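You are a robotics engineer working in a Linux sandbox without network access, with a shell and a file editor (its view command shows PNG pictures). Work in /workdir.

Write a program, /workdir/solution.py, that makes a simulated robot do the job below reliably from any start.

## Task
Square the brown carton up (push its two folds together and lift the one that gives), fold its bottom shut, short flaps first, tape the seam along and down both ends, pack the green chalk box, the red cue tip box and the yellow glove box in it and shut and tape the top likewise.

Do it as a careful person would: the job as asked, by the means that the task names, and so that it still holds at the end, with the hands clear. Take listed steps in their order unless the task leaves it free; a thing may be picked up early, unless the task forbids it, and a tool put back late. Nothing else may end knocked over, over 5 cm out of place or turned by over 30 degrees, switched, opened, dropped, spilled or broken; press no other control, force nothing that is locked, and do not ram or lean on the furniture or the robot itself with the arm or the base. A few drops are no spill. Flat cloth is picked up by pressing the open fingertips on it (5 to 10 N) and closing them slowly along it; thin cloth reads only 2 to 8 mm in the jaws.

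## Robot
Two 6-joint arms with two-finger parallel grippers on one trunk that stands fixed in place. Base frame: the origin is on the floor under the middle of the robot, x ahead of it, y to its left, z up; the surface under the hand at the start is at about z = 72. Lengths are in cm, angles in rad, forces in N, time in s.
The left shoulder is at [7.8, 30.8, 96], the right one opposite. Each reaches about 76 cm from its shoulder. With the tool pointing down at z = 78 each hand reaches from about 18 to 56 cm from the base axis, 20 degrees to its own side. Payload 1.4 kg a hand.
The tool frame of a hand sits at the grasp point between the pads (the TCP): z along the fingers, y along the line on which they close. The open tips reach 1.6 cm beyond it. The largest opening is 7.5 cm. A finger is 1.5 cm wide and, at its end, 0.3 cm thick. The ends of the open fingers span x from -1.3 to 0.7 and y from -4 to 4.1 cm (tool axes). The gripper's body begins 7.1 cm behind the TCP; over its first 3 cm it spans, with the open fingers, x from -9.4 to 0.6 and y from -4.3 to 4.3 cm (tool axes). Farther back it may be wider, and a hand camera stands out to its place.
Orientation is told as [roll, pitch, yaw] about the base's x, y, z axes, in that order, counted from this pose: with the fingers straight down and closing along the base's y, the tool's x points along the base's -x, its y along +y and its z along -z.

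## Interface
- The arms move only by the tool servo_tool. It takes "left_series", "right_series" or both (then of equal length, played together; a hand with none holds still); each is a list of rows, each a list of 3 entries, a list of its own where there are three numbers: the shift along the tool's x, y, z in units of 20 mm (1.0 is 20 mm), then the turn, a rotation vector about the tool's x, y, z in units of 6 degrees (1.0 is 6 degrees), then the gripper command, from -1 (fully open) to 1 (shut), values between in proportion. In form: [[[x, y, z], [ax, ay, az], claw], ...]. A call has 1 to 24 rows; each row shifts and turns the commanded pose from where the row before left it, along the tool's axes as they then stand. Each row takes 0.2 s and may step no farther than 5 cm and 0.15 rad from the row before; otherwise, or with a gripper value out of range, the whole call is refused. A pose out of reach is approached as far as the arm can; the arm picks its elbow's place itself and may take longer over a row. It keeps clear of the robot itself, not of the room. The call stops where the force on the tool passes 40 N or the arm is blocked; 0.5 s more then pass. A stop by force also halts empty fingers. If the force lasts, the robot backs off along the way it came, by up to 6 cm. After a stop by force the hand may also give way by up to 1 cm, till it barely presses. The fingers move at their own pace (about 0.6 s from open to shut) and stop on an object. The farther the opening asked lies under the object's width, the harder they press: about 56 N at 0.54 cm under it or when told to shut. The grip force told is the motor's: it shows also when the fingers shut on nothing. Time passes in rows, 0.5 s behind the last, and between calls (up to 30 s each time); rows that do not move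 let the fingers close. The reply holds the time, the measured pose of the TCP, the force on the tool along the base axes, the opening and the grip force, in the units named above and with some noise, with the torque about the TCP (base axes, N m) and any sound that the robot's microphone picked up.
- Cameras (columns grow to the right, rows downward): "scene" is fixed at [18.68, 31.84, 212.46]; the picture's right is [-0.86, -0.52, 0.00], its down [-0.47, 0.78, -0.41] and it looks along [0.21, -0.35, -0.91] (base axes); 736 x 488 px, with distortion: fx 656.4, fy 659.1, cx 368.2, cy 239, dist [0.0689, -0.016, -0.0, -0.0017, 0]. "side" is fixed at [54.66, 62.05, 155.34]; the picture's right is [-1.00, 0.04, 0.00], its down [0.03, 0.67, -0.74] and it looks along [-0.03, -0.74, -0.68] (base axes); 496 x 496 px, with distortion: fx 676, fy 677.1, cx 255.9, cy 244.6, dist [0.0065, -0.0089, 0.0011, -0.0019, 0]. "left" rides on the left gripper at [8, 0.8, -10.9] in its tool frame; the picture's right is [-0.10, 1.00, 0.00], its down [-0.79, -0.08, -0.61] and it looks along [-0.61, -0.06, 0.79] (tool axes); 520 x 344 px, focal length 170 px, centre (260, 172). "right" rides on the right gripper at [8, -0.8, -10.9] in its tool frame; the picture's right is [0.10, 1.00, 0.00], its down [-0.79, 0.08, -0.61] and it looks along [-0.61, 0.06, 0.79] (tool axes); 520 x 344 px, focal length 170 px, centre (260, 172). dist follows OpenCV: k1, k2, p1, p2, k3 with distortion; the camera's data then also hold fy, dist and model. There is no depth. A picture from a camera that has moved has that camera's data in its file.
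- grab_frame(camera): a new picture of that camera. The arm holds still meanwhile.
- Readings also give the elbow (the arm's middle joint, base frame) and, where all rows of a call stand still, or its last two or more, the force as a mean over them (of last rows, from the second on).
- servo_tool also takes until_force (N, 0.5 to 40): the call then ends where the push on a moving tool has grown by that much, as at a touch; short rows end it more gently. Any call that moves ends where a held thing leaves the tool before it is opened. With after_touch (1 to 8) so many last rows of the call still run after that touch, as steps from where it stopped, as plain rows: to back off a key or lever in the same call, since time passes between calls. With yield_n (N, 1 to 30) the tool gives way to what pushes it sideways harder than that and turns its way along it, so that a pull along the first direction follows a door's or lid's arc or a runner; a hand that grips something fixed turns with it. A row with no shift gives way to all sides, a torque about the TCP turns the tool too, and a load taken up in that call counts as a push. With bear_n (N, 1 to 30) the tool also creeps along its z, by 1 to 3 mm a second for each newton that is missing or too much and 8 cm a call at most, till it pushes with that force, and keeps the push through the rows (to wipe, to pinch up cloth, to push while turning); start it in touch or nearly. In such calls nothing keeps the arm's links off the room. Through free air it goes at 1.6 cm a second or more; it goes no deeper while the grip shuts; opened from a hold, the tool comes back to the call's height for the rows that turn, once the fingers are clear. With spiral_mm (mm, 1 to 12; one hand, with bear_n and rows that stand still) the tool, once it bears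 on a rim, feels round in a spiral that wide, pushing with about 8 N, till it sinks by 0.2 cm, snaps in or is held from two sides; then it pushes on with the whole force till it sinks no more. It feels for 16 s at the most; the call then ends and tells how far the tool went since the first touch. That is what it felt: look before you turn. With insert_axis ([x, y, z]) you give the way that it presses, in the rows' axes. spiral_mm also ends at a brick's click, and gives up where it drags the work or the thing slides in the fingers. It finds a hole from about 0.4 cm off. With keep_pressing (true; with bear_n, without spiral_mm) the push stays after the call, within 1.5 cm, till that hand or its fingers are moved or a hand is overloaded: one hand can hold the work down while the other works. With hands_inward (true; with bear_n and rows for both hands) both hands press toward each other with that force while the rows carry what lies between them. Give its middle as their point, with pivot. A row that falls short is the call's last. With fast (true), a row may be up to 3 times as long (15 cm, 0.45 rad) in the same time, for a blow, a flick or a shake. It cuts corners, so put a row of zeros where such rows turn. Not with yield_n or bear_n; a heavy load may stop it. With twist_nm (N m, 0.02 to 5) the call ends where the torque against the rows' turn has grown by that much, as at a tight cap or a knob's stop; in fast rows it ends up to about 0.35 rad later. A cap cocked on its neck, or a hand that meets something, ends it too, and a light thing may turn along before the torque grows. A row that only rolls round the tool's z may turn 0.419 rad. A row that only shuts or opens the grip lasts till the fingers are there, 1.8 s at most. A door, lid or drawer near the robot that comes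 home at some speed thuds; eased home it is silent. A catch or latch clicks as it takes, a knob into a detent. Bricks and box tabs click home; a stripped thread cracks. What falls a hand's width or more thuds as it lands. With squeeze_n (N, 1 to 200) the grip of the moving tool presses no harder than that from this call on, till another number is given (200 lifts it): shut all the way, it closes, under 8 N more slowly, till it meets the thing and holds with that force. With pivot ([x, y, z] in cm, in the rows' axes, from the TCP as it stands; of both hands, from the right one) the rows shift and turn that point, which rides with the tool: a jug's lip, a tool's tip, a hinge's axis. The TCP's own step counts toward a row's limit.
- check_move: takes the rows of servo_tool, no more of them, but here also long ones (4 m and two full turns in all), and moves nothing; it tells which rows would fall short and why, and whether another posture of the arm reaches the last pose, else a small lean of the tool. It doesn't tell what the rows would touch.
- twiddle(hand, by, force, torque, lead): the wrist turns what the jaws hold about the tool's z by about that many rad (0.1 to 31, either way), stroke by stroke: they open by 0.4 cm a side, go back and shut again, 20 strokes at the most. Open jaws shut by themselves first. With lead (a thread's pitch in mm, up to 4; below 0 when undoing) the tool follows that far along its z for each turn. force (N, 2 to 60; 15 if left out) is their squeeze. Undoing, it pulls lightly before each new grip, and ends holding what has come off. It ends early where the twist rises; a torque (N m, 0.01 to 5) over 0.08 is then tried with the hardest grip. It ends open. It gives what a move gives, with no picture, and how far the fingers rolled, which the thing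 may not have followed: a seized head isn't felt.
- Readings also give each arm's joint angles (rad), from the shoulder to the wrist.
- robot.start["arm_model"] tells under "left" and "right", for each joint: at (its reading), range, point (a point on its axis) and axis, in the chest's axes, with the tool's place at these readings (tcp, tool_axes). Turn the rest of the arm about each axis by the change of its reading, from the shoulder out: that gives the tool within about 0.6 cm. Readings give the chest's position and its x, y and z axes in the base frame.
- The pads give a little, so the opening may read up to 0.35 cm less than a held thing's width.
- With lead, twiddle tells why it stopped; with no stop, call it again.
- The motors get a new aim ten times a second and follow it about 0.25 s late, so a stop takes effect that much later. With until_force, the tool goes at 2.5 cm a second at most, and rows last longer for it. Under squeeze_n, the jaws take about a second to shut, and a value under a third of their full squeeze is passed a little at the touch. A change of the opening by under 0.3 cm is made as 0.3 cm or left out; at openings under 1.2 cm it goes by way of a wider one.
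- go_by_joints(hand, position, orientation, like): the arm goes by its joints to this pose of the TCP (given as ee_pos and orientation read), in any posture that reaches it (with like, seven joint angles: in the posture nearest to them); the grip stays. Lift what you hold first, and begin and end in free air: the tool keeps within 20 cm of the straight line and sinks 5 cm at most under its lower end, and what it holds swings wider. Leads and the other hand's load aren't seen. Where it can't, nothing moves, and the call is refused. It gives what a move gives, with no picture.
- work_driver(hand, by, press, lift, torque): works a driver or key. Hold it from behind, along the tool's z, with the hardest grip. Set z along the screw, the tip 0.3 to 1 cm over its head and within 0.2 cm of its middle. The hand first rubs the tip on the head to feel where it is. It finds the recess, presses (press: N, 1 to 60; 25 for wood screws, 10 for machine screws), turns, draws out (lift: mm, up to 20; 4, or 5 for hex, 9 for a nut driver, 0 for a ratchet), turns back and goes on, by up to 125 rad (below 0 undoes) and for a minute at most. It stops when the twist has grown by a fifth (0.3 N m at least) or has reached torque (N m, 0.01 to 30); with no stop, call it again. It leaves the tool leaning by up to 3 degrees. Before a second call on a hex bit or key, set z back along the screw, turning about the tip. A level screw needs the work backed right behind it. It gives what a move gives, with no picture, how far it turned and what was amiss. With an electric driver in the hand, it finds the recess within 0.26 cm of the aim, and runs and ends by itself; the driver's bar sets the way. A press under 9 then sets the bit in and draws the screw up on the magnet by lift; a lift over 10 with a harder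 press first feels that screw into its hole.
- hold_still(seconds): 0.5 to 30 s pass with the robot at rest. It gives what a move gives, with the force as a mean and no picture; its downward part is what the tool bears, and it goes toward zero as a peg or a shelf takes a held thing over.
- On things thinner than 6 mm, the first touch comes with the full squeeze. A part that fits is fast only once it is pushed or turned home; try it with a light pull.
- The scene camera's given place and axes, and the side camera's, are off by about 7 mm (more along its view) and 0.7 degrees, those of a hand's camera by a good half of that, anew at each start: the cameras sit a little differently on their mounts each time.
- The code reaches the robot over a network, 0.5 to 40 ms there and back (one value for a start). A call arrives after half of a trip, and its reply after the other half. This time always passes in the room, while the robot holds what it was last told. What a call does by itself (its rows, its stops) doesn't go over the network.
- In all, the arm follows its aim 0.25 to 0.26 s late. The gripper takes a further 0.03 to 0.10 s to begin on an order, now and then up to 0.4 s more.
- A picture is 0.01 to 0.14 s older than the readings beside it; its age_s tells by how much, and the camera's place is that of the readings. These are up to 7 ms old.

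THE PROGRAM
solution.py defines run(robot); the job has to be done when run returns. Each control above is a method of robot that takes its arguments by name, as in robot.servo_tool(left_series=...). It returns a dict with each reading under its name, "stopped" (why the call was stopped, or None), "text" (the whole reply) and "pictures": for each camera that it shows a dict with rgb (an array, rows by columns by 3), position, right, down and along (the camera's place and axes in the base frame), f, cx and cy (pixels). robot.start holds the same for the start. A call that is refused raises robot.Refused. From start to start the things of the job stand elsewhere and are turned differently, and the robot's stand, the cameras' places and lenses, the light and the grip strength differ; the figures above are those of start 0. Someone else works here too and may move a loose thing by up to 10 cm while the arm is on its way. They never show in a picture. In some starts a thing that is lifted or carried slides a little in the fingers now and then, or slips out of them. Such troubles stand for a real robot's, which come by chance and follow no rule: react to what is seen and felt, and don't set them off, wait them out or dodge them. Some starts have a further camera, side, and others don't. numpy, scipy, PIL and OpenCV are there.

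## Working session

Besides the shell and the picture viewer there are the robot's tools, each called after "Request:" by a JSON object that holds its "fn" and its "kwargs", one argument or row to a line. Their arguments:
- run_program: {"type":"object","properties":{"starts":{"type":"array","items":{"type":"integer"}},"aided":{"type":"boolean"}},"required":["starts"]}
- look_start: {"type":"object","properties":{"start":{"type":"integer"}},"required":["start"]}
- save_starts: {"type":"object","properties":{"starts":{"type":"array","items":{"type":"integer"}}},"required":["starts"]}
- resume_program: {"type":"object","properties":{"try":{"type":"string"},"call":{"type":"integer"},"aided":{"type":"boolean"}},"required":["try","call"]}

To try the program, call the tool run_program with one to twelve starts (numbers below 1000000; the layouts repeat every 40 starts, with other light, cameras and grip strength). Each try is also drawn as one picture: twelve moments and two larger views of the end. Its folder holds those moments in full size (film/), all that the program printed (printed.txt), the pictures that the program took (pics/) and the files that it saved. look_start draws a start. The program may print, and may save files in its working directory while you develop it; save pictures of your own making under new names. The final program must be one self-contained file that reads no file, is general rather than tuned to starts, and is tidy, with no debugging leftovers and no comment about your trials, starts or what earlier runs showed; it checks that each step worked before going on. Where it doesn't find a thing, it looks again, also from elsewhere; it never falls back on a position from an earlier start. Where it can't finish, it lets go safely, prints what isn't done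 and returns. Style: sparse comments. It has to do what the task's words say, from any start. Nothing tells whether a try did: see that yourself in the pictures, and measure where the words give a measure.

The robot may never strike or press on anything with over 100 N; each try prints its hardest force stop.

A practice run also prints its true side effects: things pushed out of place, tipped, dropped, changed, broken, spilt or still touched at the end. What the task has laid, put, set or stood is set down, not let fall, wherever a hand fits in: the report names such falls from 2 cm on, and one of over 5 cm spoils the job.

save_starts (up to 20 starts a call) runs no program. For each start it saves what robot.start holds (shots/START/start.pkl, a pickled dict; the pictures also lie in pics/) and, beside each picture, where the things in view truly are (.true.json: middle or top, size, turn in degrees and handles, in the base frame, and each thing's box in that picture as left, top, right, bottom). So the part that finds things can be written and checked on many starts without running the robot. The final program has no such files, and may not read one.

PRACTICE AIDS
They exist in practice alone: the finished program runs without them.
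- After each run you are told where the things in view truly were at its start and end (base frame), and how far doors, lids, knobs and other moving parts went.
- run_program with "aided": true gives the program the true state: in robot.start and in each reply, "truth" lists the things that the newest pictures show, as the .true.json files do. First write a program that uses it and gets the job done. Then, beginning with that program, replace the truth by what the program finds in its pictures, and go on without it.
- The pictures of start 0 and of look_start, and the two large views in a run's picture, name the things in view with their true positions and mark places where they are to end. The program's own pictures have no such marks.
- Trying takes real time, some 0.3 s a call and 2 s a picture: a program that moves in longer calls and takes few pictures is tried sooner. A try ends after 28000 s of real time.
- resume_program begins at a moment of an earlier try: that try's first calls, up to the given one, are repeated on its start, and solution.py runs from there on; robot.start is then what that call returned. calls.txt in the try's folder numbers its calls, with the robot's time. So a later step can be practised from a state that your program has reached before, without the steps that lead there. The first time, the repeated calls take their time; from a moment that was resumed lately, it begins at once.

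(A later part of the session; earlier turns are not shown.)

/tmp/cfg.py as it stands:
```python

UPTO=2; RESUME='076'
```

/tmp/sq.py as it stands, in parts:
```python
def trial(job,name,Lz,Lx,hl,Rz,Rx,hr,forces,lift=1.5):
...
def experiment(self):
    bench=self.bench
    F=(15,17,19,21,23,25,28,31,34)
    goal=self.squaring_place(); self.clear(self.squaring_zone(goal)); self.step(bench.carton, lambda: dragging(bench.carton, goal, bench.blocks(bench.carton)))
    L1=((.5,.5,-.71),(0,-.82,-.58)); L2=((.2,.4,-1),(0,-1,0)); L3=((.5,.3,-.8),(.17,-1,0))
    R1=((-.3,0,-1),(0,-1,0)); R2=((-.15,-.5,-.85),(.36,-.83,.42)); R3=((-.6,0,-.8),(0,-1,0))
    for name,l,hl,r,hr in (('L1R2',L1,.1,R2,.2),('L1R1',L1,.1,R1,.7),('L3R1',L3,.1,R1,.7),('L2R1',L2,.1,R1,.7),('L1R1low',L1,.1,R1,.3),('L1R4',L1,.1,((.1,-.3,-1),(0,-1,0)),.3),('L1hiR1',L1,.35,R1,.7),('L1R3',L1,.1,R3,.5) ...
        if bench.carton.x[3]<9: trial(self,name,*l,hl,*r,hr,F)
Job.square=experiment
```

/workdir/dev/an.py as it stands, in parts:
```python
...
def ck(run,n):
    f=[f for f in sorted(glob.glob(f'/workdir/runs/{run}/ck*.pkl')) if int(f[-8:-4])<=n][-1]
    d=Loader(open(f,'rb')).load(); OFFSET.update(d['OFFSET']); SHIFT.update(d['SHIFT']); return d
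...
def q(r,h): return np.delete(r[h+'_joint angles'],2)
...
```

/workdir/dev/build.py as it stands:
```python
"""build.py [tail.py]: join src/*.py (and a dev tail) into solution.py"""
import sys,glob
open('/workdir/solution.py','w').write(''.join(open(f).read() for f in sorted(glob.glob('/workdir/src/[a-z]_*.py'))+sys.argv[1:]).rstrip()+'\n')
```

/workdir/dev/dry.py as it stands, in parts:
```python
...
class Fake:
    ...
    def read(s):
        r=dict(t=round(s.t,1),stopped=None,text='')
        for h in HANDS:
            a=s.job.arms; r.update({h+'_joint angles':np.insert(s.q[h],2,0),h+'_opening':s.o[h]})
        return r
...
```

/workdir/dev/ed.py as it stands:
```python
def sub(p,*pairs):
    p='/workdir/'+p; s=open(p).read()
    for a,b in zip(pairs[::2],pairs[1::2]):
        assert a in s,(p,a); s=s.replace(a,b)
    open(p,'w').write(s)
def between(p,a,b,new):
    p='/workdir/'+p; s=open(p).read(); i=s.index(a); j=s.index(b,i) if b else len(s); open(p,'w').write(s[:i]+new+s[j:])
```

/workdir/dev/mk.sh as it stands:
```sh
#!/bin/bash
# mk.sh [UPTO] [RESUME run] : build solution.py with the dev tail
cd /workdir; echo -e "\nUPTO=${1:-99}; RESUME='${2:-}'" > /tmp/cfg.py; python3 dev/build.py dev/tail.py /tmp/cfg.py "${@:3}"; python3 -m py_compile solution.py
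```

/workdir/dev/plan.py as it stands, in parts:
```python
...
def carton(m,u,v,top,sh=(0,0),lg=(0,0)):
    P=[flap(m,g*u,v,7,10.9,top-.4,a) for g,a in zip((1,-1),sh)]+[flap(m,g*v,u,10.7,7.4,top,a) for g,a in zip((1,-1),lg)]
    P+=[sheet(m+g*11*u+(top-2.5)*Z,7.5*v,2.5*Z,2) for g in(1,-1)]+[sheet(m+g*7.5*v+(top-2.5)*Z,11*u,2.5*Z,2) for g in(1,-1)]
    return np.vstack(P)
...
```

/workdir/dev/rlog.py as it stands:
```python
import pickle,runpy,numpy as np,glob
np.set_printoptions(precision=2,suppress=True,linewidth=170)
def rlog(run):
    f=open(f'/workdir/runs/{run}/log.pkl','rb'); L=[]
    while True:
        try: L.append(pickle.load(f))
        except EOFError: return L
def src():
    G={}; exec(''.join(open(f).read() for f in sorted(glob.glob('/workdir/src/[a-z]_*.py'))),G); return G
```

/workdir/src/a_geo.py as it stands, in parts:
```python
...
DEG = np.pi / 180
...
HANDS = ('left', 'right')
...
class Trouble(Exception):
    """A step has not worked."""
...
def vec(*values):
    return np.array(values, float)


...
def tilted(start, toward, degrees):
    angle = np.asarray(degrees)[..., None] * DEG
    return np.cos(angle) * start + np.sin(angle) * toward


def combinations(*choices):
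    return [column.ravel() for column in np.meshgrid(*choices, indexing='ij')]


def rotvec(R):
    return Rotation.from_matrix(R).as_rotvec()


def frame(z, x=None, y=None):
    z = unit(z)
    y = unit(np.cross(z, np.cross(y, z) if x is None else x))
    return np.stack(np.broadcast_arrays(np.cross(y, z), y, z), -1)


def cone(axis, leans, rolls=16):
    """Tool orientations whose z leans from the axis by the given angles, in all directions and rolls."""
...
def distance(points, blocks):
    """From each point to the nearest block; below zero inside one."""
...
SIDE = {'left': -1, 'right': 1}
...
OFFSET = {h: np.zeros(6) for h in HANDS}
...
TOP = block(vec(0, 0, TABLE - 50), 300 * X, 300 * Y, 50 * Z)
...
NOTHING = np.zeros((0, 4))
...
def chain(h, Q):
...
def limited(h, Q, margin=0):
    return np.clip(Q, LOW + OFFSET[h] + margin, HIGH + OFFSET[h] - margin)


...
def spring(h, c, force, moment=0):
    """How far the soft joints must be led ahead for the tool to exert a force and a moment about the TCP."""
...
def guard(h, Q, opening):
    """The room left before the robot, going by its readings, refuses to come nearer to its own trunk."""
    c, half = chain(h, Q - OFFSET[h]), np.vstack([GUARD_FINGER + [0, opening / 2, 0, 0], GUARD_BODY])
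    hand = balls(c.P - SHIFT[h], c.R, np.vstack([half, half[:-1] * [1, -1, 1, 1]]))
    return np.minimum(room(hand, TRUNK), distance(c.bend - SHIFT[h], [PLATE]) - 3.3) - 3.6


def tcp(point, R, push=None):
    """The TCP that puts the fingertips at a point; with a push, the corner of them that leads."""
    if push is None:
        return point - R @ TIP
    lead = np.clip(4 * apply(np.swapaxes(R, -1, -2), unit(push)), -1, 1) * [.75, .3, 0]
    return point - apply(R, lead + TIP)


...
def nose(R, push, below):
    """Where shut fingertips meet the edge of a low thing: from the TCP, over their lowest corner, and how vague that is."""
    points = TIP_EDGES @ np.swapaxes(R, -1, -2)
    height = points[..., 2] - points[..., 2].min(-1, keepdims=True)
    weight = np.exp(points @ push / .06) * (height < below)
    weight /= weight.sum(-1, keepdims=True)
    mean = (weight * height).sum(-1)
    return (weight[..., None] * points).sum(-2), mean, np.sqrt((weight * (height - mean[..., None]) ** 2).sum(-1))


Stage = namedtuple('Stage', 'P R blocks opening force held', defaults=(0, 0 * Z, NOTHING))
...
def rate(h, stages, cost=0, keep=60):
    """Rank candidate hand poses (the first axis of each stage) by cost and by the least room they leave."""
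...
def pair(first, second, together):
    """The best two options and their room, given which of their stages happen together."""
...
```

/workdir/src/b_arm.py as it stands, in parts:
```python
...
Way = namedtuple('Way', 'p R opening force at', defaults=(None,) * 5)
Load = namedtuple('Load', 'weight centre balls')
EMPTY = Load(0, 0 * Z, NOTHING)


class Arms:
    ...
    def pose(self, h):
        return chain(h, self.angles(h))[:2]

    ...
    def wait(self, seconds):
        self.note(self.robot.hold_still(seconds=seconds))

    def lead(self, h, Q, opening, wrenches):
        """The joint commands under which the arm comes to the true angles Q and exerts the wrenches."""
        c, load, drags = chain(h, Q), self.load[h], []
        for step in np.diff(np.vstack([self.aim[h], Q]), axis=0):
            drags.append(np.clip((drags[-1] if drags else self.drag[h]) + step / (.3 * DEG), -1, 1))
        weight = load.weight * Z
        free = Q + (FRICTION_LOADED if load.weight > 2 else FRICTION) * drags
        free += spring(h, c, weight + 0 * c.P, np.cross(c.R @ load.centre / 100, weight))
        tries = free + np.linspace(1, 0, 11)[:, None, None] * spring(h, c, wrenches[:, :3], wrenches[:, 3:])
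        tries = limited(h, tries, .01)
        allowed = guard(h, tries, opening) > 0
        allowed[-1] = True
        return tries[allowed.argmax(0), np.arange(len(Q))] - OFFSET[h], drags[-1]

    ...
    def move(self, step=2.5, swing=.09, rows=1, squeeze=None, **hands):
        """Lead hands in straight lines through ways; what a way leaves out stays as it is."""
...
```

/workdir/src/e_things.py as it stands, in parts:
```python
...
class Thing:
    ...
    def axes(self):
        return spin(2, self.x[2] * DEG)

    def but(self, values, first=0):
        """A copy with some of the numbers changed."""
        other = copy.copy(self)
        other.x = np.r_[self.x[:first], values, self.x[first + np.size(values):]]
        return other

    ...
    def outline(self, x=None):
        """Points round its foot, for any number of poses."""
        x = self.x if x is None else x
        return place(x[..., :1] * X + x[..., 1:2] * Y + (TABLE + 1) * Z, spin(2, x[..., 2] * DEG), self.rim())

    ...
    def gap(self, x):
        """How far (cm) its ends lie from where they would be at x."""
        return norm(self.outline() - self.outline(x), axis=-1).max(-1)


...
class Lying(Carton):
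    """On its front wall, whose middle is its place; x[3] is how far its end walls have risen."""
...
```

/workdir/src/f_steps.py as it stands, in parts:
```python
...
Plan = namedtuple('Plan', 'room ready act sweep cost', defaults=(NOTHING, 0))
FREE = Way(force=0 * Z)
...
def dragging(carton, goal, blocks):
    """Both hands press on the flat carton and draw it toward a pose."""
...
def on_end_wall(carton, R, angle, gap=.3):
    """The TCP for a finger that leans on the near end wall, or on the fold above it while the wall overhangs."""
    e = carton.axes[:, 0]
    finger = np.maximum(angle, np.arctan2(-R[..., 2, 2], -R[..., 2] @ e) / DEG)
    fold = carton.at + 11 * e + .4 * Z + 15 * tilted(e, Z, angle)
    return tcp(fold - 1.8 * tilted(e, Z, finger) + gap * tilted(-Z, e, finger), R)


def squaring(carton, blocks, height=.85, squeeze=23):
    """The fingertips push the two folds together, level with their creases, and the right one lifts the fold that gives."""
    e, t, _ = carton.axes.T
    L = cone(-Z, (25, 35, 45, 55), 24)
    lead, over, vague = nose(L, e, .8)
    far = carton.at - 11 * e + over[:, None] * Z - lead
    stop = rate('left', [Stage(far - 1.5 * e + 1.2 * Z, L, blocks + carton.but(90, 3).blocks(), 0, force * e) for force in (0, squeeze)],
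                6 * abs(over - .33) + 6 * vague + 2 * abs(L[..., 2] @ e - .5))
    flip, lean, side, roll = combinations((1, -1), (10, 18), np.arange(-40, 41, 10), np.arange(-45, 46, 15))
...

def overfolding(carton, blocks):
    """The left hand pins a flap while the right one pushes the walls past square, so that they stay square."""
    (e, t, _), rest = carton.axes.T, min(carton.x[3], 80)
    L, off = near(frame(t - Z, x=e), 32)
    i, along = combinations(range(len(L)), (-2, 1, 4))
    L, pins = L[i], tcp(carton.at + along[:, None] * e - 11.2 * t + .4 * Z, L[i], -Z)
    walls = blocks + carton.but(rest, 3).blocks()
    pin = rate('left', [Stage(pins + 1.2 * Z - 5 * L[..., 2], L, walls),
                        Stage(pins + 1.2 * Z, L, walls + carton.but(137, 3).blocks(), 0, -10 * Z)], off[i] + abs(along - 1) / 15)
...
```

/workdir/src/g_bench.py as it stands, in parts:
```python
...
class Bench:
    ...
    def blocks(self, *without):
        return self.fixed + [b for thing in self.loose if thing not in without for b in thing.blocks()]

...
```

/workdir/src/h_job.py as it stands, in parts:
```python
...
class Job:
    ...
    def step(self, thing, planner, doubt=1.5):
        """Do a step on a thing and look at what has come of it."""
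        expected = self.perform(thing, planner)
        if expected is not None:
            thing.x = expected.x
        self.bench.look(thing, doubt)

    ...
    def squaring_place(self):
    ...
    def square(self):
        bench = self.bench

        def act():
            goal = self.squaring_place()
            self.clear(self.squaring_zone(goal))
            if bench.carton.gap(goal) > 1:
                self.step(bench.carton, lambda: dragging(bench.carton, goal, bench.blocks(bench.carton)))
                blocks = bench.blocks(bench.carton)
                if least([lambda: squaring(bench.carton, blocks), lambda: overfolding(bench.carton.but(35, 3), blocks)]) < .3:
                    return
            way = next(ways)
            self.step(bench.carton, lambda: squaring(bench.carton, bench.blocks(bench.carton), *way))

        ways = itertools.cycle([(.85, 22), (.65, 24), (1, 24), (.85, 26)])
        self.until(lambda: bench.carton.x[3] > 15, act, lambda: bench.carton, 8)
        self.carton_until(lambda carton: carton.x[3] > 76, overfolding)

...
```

```bash
cd /workdir; cat > /tmp/t.py <<'E'
from an import *
import sys
for run in sys.argv[1:]:
    L=rlog(run); first=min(e[0] for e in L); d=ck(run,first+1); sent={h:d['job'].arms.sent[h] for h in HANDS}; k=0
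    for e in L:
        if e[1]=='state':
            for h,v in e[2].items(): sent[h]=v[1]
        elif e[1]=='go_by_joints': print(e[0],'settle',e[2]['hand'],np.round((q(e[3],e[2]['hand'])-np.delete(e[2]['like'],2))/DEG,1)) if k<3 else 0
        elif e[1]=='servo_tool':
            w=[(a,b) for a,b in e[3].items() if 'reach' in a]
            if w and k<4:
                k+=1; h=w[0][0].split()[0]; Q=q(e[3],h)+OFFSET[h]; c=chain(h,Q); o=e[3][h+'_opening']
                print(run,e[0],h,w[0][1][:6],w[0][1][-32:],'P',c.P,'z',c.R[:,2],'x',c.R[:,0],'guard %.1f sent %.1f'%(guard(h,Q,o),guard(h,sent[h]+OFFSET[h],o)),'o',o,'Q',Q,'bend',c.bend)
E
dev/py /tmp/t.py 079_start3 078_start13; grep -c "robot's body" runs/076*/trace.txt; sed -n 1,14p runs/078_start13/trace.txt | cut -c1-130
```

```text
079_start3 77 right row 10 ; short by 0.4 cm and 0.017 rad) P [ 21.9  -33.76  79.48] z [ 0.2   0.24 -0.95] x [-0.72  0.69  0.02] guard -0.3 sent 8.2 o 0.0 Q [-0.61  0.06  2.67  0.38  1.25  0.16] bend [ 21.48 -40.6  102.6 ]
079_start3 78 right row 1  ; short by 0.6 cm and 0.035 rad) P [ 20.76 -33.35  78.16] z [ 0.2   0.21 -0.96] x [-0.66  0.75  0.02] guard -1.0 sent 8.2 o 0.0 Q [-0.63  0.07  2.75  0.28  1.28  0.23] bend [ 20.04 -39.97 101.34]
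079_start3 79 right row 1  ; short by 2.0 cm and 0.087 rad) P [ 21.09 -33.6   78.07] z [ 0.22  0.2  -0.96] x [-0.66  0.75  0.01] guard -0.7 sent 8.2 o 0.0 Q [-0.63  0.07  2.75  0.27  1.28  0.24] bend [ 20.04 -39.98 101.31]
079_start3 81 right row 1  ; short by 0.6 cm and 0.017 rad) P [ 21.1  -33.58  78.08] z [ 0.22  0.2  -0.96] x [-0.66  0.75  0.01] guard -0.7 sent -0.5 o 0.0 Q [-0.63  0.07  2.75  0.27  1.28  0.24] bend [ 20.04 -39.98 101.31]
078_start13 112 right row 2  dy; short by 0.7 cm and 0.0 rad) P [ 22.69 -26.62  76.71] z [ 0.14  0.25 -0.96] x [-0.85  0.53  0.01] guard -0.2 sent 0.3 o 0.0 Q [-0.19  0.18  2.73  0.13  1.3   0.38] bend [ 23.36 -32.93  99.96]
078_start13 113 right row 1  dy; short by 1.2 cm and 0.0 rad) P [ 22.67 -26.62  76.7 ] z [ 0.14  0.25 -0.96] x [-0.85  0.53  0.01] guard -0.2 sent 0.3 o 0.0 Q [-0.19  0.18  2.73  0.13  1.3   0.38] bend [ 23.34 -32.92  99.95]
078_start13 114 right row 1  dy; short by 0.9 cm and 0.0 rad) P [ 22.67 -26.62  76.7 ] z [ 0.14  0.25 -0.96] x [-0.85  0.53  0.01] guard -0.2 sent -1.5 o 0.0 Q [-0.19  0.18  2.73  0.13  1.3   0.38] bend [ 23.34 -32.92  99.95]
078_start13 115 right row 1  dy; short by 0.7 cm and 0.0 rad) P [ 22.72 -26.63  76.69] z [ 0.14  0.25 -0.96] x [-0.85  0.53  0.01] guard -0.3 sent -1.5 o 0.0 Q [-0.19  0.18  2.73  0.13  1.3   0.38] bend [ 23.34 -32.92  99.95]
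runs/076_start13/trace.txt:1
runs/076_start3/trace.txt:4
runs/076_start6/trace.txt:10
runs/076_start9/trace.txt:2
 106   203 STEP 1 squaring the carton up
 106   203  plan trial left right room1.0 cpu0.0
 111   210   see carton off0.5 [38.2 -2.4 -120.7 -0.0] err [-0.5 -0.1 0.3 -2.0] tilt0 f0.65/2.5 f0.65/2.5 cpu1.6
 111   210  ACT trial
 112   213      ! [('right hand out of reach, approached as far as the arm can', "row 2 (row 2: the arm would meet the robot's bod
 113   214      ! [('right hand out of reach, approached as far as the arm can', "row 1 (row 1: the arm would meet the robot's bod
 114   214      ! [('right hand out of reach, approached as far as the arm can', "row 1 (row 1: the arm would meet the robot's bod
 115   215      ! [('right hand out of reach, approached as far as the arm can', "row 1 (row 1: the arm would meet the robot's bod
 116   216      ! [('right hand out of reach, approached as far as the arm can', "row 1 (row 1: the arm would meet the robot's bod
 117   216      ! [('right hand out of reach, approached as far as the arm can', "row 1 (row 1: the arm would meet the robot's bod
 117   216 TRIAL trouble right hand out of reach, approached as far as the arm can: row 1 (row 1: the arm would meet the robot's b
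 129   233   see carton off0.6 [38.1 -2.4 -121.5 1.7] err [-0.6 -0.1 -0.5 -0.3] tilt0 f0.96/3.0 cpu0.4
 129   233  plan trial left right room1.0 cpu0.0
 134   241   see carton off0.5 [37.9 -2.3 -122.0 2.4] err [-0.8 -0.0 -1.0 0.4] tilt0 f0.94/2.5 cpu0.4
```

```bash
cd /workdir; grep "find" runs/075_start2/trace.txt | cut -c1-60; python3 - <<'E'
s=open('/tmp/sq.py').read()
i=s.index("    goal=self.squaring_place()"); j=s.index("    L1=(")
s=s[:i]+"    goal=vec(46.5,1,-130)\n"+s[j:]
s=s.replace("        if bench.carton.x[3]<9: trial(","        if bench.carton.gap(goal)>2.5: self.step(bench.carton, lambda: dragging(bench.carton, goal, bench.blocks(bench.carton)))\n        if bench.carton.x[3]<9: trial(")
open('/tmp/sq.py','w').write(s)
E
cat > /tmp/t.py <<'E'
from an import *
d=ck('075_start2',52); b=d['job'].bench; c=b.carton.but([46.5,1,-130]); A=c.axes; e=A[:,0]
print(distance(c.outline(),b.blocks(b.carton)[1:]).min())
for h,z,x in (('left',(.5,.5,-.71),(0,-.82,-.58)),('left',(.2,.4,-1),(0,-1,0)),('left',(.5,.3,-.8),(.17,-1,0)),('right',(-.3,0,-1),(0,-1,0)),('right',(-.15,-.5,-.85),(.36,-.83,.42)),('right',(-.6,0,-.8),(0,-1,0)),('right',(.1,-.3,-1),(0,-1,0))):
    R=frame(A@vec(*z),x=A@vec(*x))[None]; P=c.at+(-13 if h=='left' else 28)*e+.5*Z
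    print(h,z,rate(h,[Stage(tcp(P+Z,R,-Z),R,b.blocks(b.carton)),Stage(tcp(P+Z-2*SIDE[h]*e,R,-Z),R,b.blocks(b.carton),0,-SIDE[h]*25*e)]).room,np.round(nose(R[0],-SIDE[h]*e,.8 if h=='left' else 1.3)[1:],2))
E
dev/py /tmp/t.py; dev/mk.sh 2 075 /tmp/sq.py
```

```text
   0     0 STEP 0 finding the things
  52    85   find carton [49.0 -1.1 -134.8 0.2] err [-0.1 0.
  52    85   find tape gun [22.8 -26.7 -47.5] err [-0.2 -0.1
  52    85   find green box [50.1 25.7 29.3] err [-0.0 0.2 -
  52    85   find red box [65.9 17.5 36.9] err [-0.0 0.4 -1.
  52    85   find yellow box [70.8 6.0 99.9] err [-0.1 0.1 2
4.157057
left (0.5, 0.5, -0.71) [3.] [0.31 0.11]
left (0.2, 0.4, -1) [3.] [0.39 0.2 ]
left (0.5, 0.3, -0.8) [-1.58] [0.41 0.11]
right (-0.3, 0, -1) [0.93] [0.45 0.29]
right (-0.15, -0.5, -0.85) [2.87] [0.84 0.08]
right (-0.6, 0, -0.8) [-2.06] [0.42 0.1 ]
right (0.1, -0.3, -1) [3.] [0.91 0.21]
```

```bash
cd /workdir; python3 - <<'E'
s=open('/tmp/sq.py').read()
s=s.replace("L3=((.5,.3,-.8),(.17,-1,0))","L3=((.3,.6,-.7),(-.3,-1,0))")
s=s.replace(",('L1R3',L1,.1,R3,.5))",")").replace("F=(15,17,19,21,23,25,28,31,34)","F=(15,17,19,21,23,25,27,30,33)")
open('/tmp/sq.py','w').write(s)
E
dev/mk.sh 2 075 /tmp/sq.py; ls runs/075_start2/ck* | head -3
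```

```text
runs/075_start2/ck0000.pkl
runs/075_start2/ck0052.pkl
runs/075_start2/ck0161.pkl
```

Request:
{"fn": "resume_program", "kwargs": {
  "try": "075_start2",
  "call": 52,
  "aided": true
}}

```text
start 2: the program ran to its end; ended at 358 s after 240 calls; force stops 0; side effects: none; picture: runs/080_start2/film.png
truly, at the start (base frame, cm): brown carton middle [49.1, -1.1, 72.2], turned -135.0 degrees; green chalk box middle [50.1, 25.5, 73.4], turned 30.0 degrees; brown carton inside top [46.0, 2.1, 79.8], turned -135.0 degrees; red cue tip box middle [65.9, 17.1, 73.5], turned -142.0 degrees; yellow glove box middle [70.9, 5.9, 73.7], turned -83.0 degrees; brown carton back bottom flap middle [32.3, -5.4, 73.1], turned to 0.0 degrees (shut 90.0, open 0.0); brown carton left bottom flap middle [45.6, 7.4, 72.8], turned to 0.0 degrees (shut 90.0, open 0.0); brown carton right bottom flap middle [30.1, -8.1, 72.4], turned to -0.0 degrees (shut 90.0, open 0.0); brown carton front bottom flap middle [42.9, 5.2, 72.2], turned to 0.0 degrees (shut 90.0, open 0.0); brown carton back wall middle [38.5, -11.7, 73.1], turned to 178.0 degrees (shut 90.0, open 0.0); red tape gun middle [19.7, -24.6, 74.9], turned -45.0 degrees; brown carton left wall middle [51.6, 1.4, 72.8], turned to 2.0 degrees (shut 90.0, open 0.0); brown carton back top flap middle [44.8, -17.9, 73.1], turned to 0.0 degrees (shut 90.0, open 0.0); brown carton front top flap middle [55.4, -7.3, 72.2], turned to 0.0 degrees (shut 90.0, open 0.0); brown carton left top flap middle [57.6, -4.6, 72.8], turned to 0.0 degrees (shut 90.0, open 0.0)
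truly, at the end (base frame, cm): brown carton middle [48.2, 1.9, 72.2], turned -131.0 degrees; green chalk box middle [50.1, 25.5, 73.4], turned 30.0 degrees; brown carton inside top [44.8, 4.9, 79.8], turned -131.0 degrees; red cue tip box middle [67.1, 17.8, 73.5], turned -147.0 degrees; yellow glove box middle [70.9, 5.9, 73.7], turned -83.0 degrees; red tape gun middle [19.5, -24.7, 74.9], turned -45.0 degrees; brown carton right wall middle [35.9, -12.0, 72.4], turned to 2.0 degrees (shut 90.0, open 0.0); brown carton left wall middle [50.5, 4.6, 72.8], turned to 2.0 degrees (shut 90.0, open 0.0); brown carton right bottom flap middle [29.6, -6.3, 72.4], turned to -0.1 degrees (shut 90.0, open 0.0); brown carton left bottom flap middle [44.1, 10.2, 72.8], turned to 0.1 degrees (shut 90.0, open 0.0); brown carton back wall middle [38.3, -9.3, 73.1], turned to 178.0 degrees (shut 90.0, open 0.0); brown carton left top flap middle [56.9, -1.1, 72.8], turned to 0.1 degrees (shut 90.0, open 0.0); brown carton back bottom flap middle [31.6, -3.4, 73.1], turned to 0.2 degrees (shut 90.0, open 0.0); brown carton back top flap middle [44.9, -15.2, 73.1], turned to 0.1 degrees (shut 90.0, open 0.0); brown carton front bottom flap middle [41.5, 7.8, 72.2], turned to 0.0 degrees (shut 90.0, open 0.0); brown carton front top flap middle [54.8, -3.9, 72.2], turned to 0.0 degrees (shut 90.0, open 0.0)
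truly, parts that move: brown carton back bottom flap turns from 90 (shut) to 0 (open) degrees: 0 at the start, 0 to 0.2 on the way, 0.2 at the end; brown carton left bottom flap turns from 90 (shut) to 0 (open) degrees: 0 at the start, 0 to 0.1 on the way, 0.1 at the end; brown carton right bottom flap turns from 90 (shut) to 0 (open) degrees: -0 at the start, -0.1 to -0 on the way, -0.1 at the end; brown carton front bottom flap turns from 90 (shut) to 0 (open) degrees: 0 at the start, 0 to 0 on the way, 0 at the end; brown carton back wall turns from 90 (shut) to 0 (open) degrees: 178 at the start, 172.8 to 178 on the way, 178 at the end; brown carton left wall turns from 90 (shut) to 0 (open) degrees: 2 at the start, 2 to 7.2 on the way, 2 at the end; brown carton back top flap turns from 90 (shut) to 0 (open) degrees: 0 at the start, 0 to 0.1 on the way, 0.1 at the end; brown carton front top flap turns from 90 (shut) to 0 (open) degrees: 0 at the start, 0 to 0 on the way, 0 at the end
END t358
```

```bash
cd /workdir; grep -h "TRIAL\|CRASH" runs/080_start2/trace.txt | cut -c17-220
```

```text
 L1R2 h0.31 0.84 err [-0.3 0.0 -0.2 0.2] [-1.8 0.1 0.6] [1.1 -0.1 1.1] | [0.3 0.2 0.5] [-1.2 0.5 1.4]
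     15(12,11):2.0 17(17,11):2.0 19(18,12):2.0 21(20,16):2.0 23(20,17):2.0 25(19,18):2.0 27(25,20):2.0 30(25,23):5.8 [1.1 0.2 0.5] [-1.6 0.5 2.5]
 L1R1 h0.31 0.45 err [-0.3 0.1 -0.1 0.3] [-1.6 -0.2 0.5] [1.2 0.0 1.3] | [0.1 -0.0 0.5] [-1.0 0.5 1.6]
     15(13,11):2.0 17(14,15):2.0 19(17,16):2.0 21(19,18):7.1 [0.5 -0.0 0.4] [-1.3 0.7 3.0]
 trouble stopped in row 3 (left hand): the arm was blocked (hand on something outside); the commanded pose is now the measured one
 L2R1 h0.39 0.45 err [-0.3 0.0 -0.2 0.1] [-1.3 -0.1 0.6] [1.2 -0.0 1.2] | [0.3 0.1 0.6] [-0.9 0.6 1.5]
     15(13,12):2.0 17(17,15):2.0 19(18,17):2.0 21(19,19):6.9 [0.6 0.1 0.5] [-1.2 0.6 2.8]
 L1R1low h0.31 0.45 err [-0.3 0.0 -0.1 0.2] [-1.5 -0.3 0.5] [1.2 -0.3 0.8] | [0.7 0.1 0.5] [-0.5 0.3 1.0]
     15(12,14):2.0 17(16,16):2.0 19(16,18):2.0 21(20,20):2.0 23(18,20):2.0 25(18,22):2.0 27(25,24):2.0 [0.4 0.1 0.4] [-0.6 0.3 2.7]
 trouble stopped in row 3 (right hand): the arm was blocked; the commanded pose is now the measured one
 L1R4 h0.31 0.91 err [-0.3 0.0 -0.2 0.2] [-1.6 -0.2 0.5] [1.1 0.1 1.2] | [-0.1 -0.0 0.4] [-1.3 0.3 1.3]
     15(14,10):2.0 17(16,14):2.0 19(20,16):2.0 21(17,18):2.0 23(20,19):2.0 25(21,22):2.0 [-0.5 -0.0 0.4] [-1.2 0.3 2.5]
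 trouble stopped in row 2 (right hand): the arm was blocked; the commanded pose is now the measured one
 L1hiR1 h0.31 0.45 err [-0.4 0.1 -0.1 0.1] [-1.7 0.0 0.7] [1.2 -0.1 1.0] | [0.4 0.0 0.6] [-0.9 0.3 1.5]
     15(15,13):2.9 17(17,14):6.7 [0.5 0.1 0.6] [-1.0 0.4 2.7]
```

```bash
cd /workdir; cat > /tmp/t.py <<'E'
from an import *
import sys
for run in sys.argv[1:]:
    L=rlog(run); first=min(e[0] for e in L); d=ck(run,first+1); last=None; top={}
    for e in L:
        if e[1]=='servo_tool' and e[3]['stopped']: print(e[0],e[3]['stopped'][:60],len(next(iter(e[2].values()))),'before:',last)
        if e[1]=='state' and len(e[2])==2:
            last=[(h[0],'F%.0f'%norm(v[3][:3]),'tcp%.1f'%norm(chain(h,v[1]+OFFSET[h]).P-chain(h,v[4]).P),'rot%.2f'%norm(rotvec(chain(h,v[1]+OFFSET[h]).R.T@chain(h,v[4]).R)),fmt(v[1]+OFFSET[h]-v[4])) for h,v in e[2].items()] if (fmt:=lambda a:' '.join('%.2f'%x for x in a)) else 0
            for l in last:
                if float(l[1][1:])>=top.get(l[0],(0,))[0]: top[l[0]]=(float(l[1][1:]),l)
    print(top)
E
dev/py /tmp/t.py 080_start2 078_start13 | cut -c1-330
```

```text
138 stopped in row 3 (left hand): the arm was blocked (hand on s 3 before: [('l', 'F0', 'tcp1.2', 'rot0.02', '0.02 -0.02 0.02 -0.04 0.01 0.02'), ('r', 'F0', 'tcp0.5', 'rot0.02', '0.01 0.03 -0.02 0.00 0.01 0.02')]
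206 stopped in row 3 (right hand): the arm was blocked; the comm 3 before: [('l', 'F24', 'tcp13.8', 'rot0.51', '0.14 0.04 0.05 0.24 -0.29 0.09'), ('r', 'F27', 'tcp17.6', 'rot0.62', '0.05 -0.07 -0.12 -0.42 -0.22 0.11')]
257 stopped in row 2 (right hand): the arm was blocked; the comm 2 before: [('l', 'F22', 'tcp13.4', 'rot0.48', '0.14 0.03 0.04 0.24 -0.25 0.08'), ('r', 'F25', 'tcp15.8', 'rot0.59', '0.03 -0.07 -0.10 -0.39 -0.23 0.09')]
{'l': (27.0, ('l', 'F27', 'tcp15.8', 'rot0.58', '0.16 0.04 0.05 0.27 -0.34 0.11')), 'r': (30.0, ('r', 'F30', 'tcp13.6', 'rot0.56', '0.04 -0.07 -0.09 -0.36 -0.32 0.09'))}
{'l': (30.0, ('l', 'F30', 'tcp14.4', 'rot0.54', '0.16 0.02 0.04 0.15 -0.39 0.12')), 'r': (33.0, ('r', 'F33', 'tcp12.3', 'rot0.55', '0.05 -0.05 -0.06 -0.28 -0.45 0.10'))}
```

```bash
cd /workdir
cat > /tmp/e.py <<'E'
from ed import *
between('src/f_steps.py','def squaring(','def overfolding(','''def squaring(carton, blocks, heights=(.68, .85), squeeze=27):
    """The fingertips push the two folds together, and the right one lifts the fold that gives.

    That takes least force where the tips are level with the creases; the left one feels for that as it slides down."""
    e, t, _ = carton.axes.T
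    L = cone(-Z, (25, 35, 45, 55), 24)
    lead, low, vague = nose(L, e, .8)
    far = carton.at - 11 * e + low[:, None] * Z - lead
    stop = rate('left', [Stage(far - 1.5 * e + 1.2 * Z, L, blocks + carton.but(90, 3).blocks(), 0, force * e) for force in (0, 23)],
                6 * np.maximum(low - .3, 0) + 8 * vague + 2 * abs(L[..., 2] @ e - .5))
    flip, lean, side, roll = combinations((1, -1), (12, 18, 24), np.arange(-40, 41, 10), np.arange(-45, 46, 15))
    R = frame(tilted(tilted(-Z, -e, lean), t, side), x=flip[:, None] * tilted(-t, -e, roll))
    lead, over, vague = nose(R, -e, 1.3)
    close = carton.at + 26 * e + over[:, None] * Z - lead
    lift = rate('right', [Stage(close + 2 * e + .8 * Z, R, blocks)]
                + [Stage(close + up * Z, R, blocks, 0, -24 * e) for up in (1.2, 4)]
                + [Stage(on_end_wall(carton, R, a), R, blocks) for a in (45, 88)],
                8 * vague + 8 * np.maximum(over - .55, 0) + abs(side) / 100 + abs(roll) / 100)
    i, j, spare = pair(stop, lift, [(0, 0)] + [(1, k) for k in range(1, 5)])
    L, R, folds = L[i], R[j], {'left': far[i], 'right': close[j]}
    hover = dict(zip(HANDS, np.maximum(heights - vec(low[i], over[j]), .15)))
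    feet = {h: folds[h] + 2 * SIDE[h] * e for h in HANDS}

    def act(arms):
        def given():
            tips = [p + Q @ (first.T @ (carton.at + s * e - folds[h])) for h, first, s in (('left', L, -11), ('right', R, 26))
                    for p, Q in [arms.pose(h)]]
            return 37 - norm(tips[0] - tips[1])

        def arc(*stations):
            arms.move(step=1, left=[Way(force=f * e - 3 * Z) for _, f in stations],
                      right=[Way(on_end_wall(carton, R, a) + error['right'], force=-f * e) for a, f in stations])

        arms.move(step=1, **{h: Way(p + 1.6 * Z) for h, p in feet.items()})
        arms.move(step=.3, **{h: Way(p - .5 * Z, force=-2 * Z) for h, p in feet.items()})
        error = {h: (arms.pose(h)[0] - p) * Z for h, p in feet.items()}
        start = {h: folds[h] + error[h] + hover[h] * Z for h in HANDS}
        arms.move(step=.4, **{h: [Way(start[h] + 2 * SIDE[h] * e + .2 * Z, force=0 * Z), Way(start[h] + SIDE[h] * e), Way(start[h])]
                              for h in HANDS})
        arms.move(left=Way(force=11 * e), right=Way(force=-13 * e))
        before = given()
        if before > 3.5:
            raise Trouble('a fingertip has slipped over its fold')
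        lifted = -squeeze * (e + .08 * Z)
        arms.move(step=.5, left=[Way(), Way(force=(squeeze - 3) * e)],
                  right=[Way(start['right'] + 1.5 * Z), Way(start['right'] + 3 * Z, force=lifted)])
        arms.move(rows=20, left=Way(force=(squeeze - 3) * e - 8 * Z), right=Way())
        arc((20, 14), (28, 9), (37, 7))
        if not .8 < given() - before < 6:
            arms.move(step=1, left=[Way(), FREE], right=[Way(start['right'] + .5 * Z), FREE])
            raise Trouble('the folds do not give')
        arc((45, 5), (60, 4), (75, 3), (90, 2))
        arms.wait(2)
        arms.move(step=1.5, left=FREE, right=[Way(on_end_wall(carton, R, a), force=0 * Z) for a in range(80, 19, -15)])
        arms.move(left=Way(feet['left'] + 3 * Z), right=Way(on_end_wall(carton, R, 25, 3)))
        return carton.but(35, 3)

    return Plan(spare, {'left': Way(feet['left'] + 4 * Z, L, 0), 'right': Way(feet['right'] + 4 * Z, R, 0)}, act)


''')
sub('src/a_geo.py','points @ push / .06','points @ push / .025')
sub('src/b_arm.py',"""        tries = free + np.linspace(1, 0, 11)[:, None, None] * spring(h, c, wrenches[:, :3], wrenches[:, 3:])
        tries = limited(h, tries, .01)
""","""        push = spring(h, c, wrenches[:, :3], wrenches[:, 3:])
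        push /= np.maximum(norm(push, axis=1, keepdims=True) / MOST_LEAD, 1)
        tries = limited(h, free + np.linspace(1, 0, 11)[:, None, None] * push, .01)
""","EMPTY = Load(0, 0 * Z, NOTHING)\n","EMPTY = Load(0, 0 * Z, NOTHING)\nMOST_LEAD = .49\n")
sub('src/h_job.py',"itertools.cycle([(.85, 22), (.65, 24), (1, 24), (.85, 26)])","itertools.cycle([((.68, .85), 26), ((.6, 1), 30), ((.75, .7), 30), ((.5, .85), 32)])")
E
dev/py /tmp/e.py; cat > /tmp/t.py <<'E'
from an import *
for x in ((46,2,-135),(49,5,-128),(44,0.8,-135),(43,-15,-141),(47,8,-120),(40,-11,-125)):
    c=Lying([*x,2]); p=squaring(c,[TOP]); e=c.axes[:,0]
    print(x,'room%.1f'%p.room,*( '%s z%s x%s h%.2f v%.2f'%(h[0],w.R[:,2]@c.axes,w.R[:,0]@c.axes,*nose(w.R,-SIDE[h]*e,.8 if h=='left' else 1.3)[1:]) for h,w in p.ready.items()))
E
dev/py /tmp/t.py
```

```text
(46, 2, -135) room2.6 l z[ 0.57  0.58 -0.57] x[ 0.01 -0.7  -0.71] h0.25 v0.03 r z[-0.18 -0.5  -0.85] x[ 0.1  -0.87  0.49] h0.60 v0.12
(49, 5, -128) room2.6 l z[ 0.45  0.68 -0.57] x[ 0.1  -0.68 -0.73] h0.24 v0.04 r z[-0.41 -0.   -0.91] x[-0.22 -0.97  0.1 ] h0.42 v0.08
(44, 0.8, -135) room2.2 l z[ 0.57  0.58 -0.57] x[ 0.01 -0.7  -0.71] h0.25 v0.03 r z[-0.18 -0.5  -0.85] x[ 0.1  -0.87  0.49] h0.60 v0.12
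(43, -15, -141) room0.8 l z[ 0.51  0.64 -0.57] x[ 0.08 -0.7  -0.71] h0.26 v0.03 r z[-0.18 -0.5  -0.85] x[ 0.1  -0.87  0.49] h0.60 v0.12
(47, 8, -120) room2.5 l z[ 0.54  0.61 -0.57] x[ 0.   -0.68 -0.73] h0.23 v0.03 r z[-0.41 -0.   -0.91] x[-0. -1.  0.] h0.28 v0.08
(40, -11, -125) room2.2 l z[ 0.49  0.66 -0.57] x[ 0.06 -0.68 -0.73] h0.24 v0.04 r z[-0.18 -0.5  -0.85] x[ 0.1  -0.87  0.49] h0.60 v0.12
```

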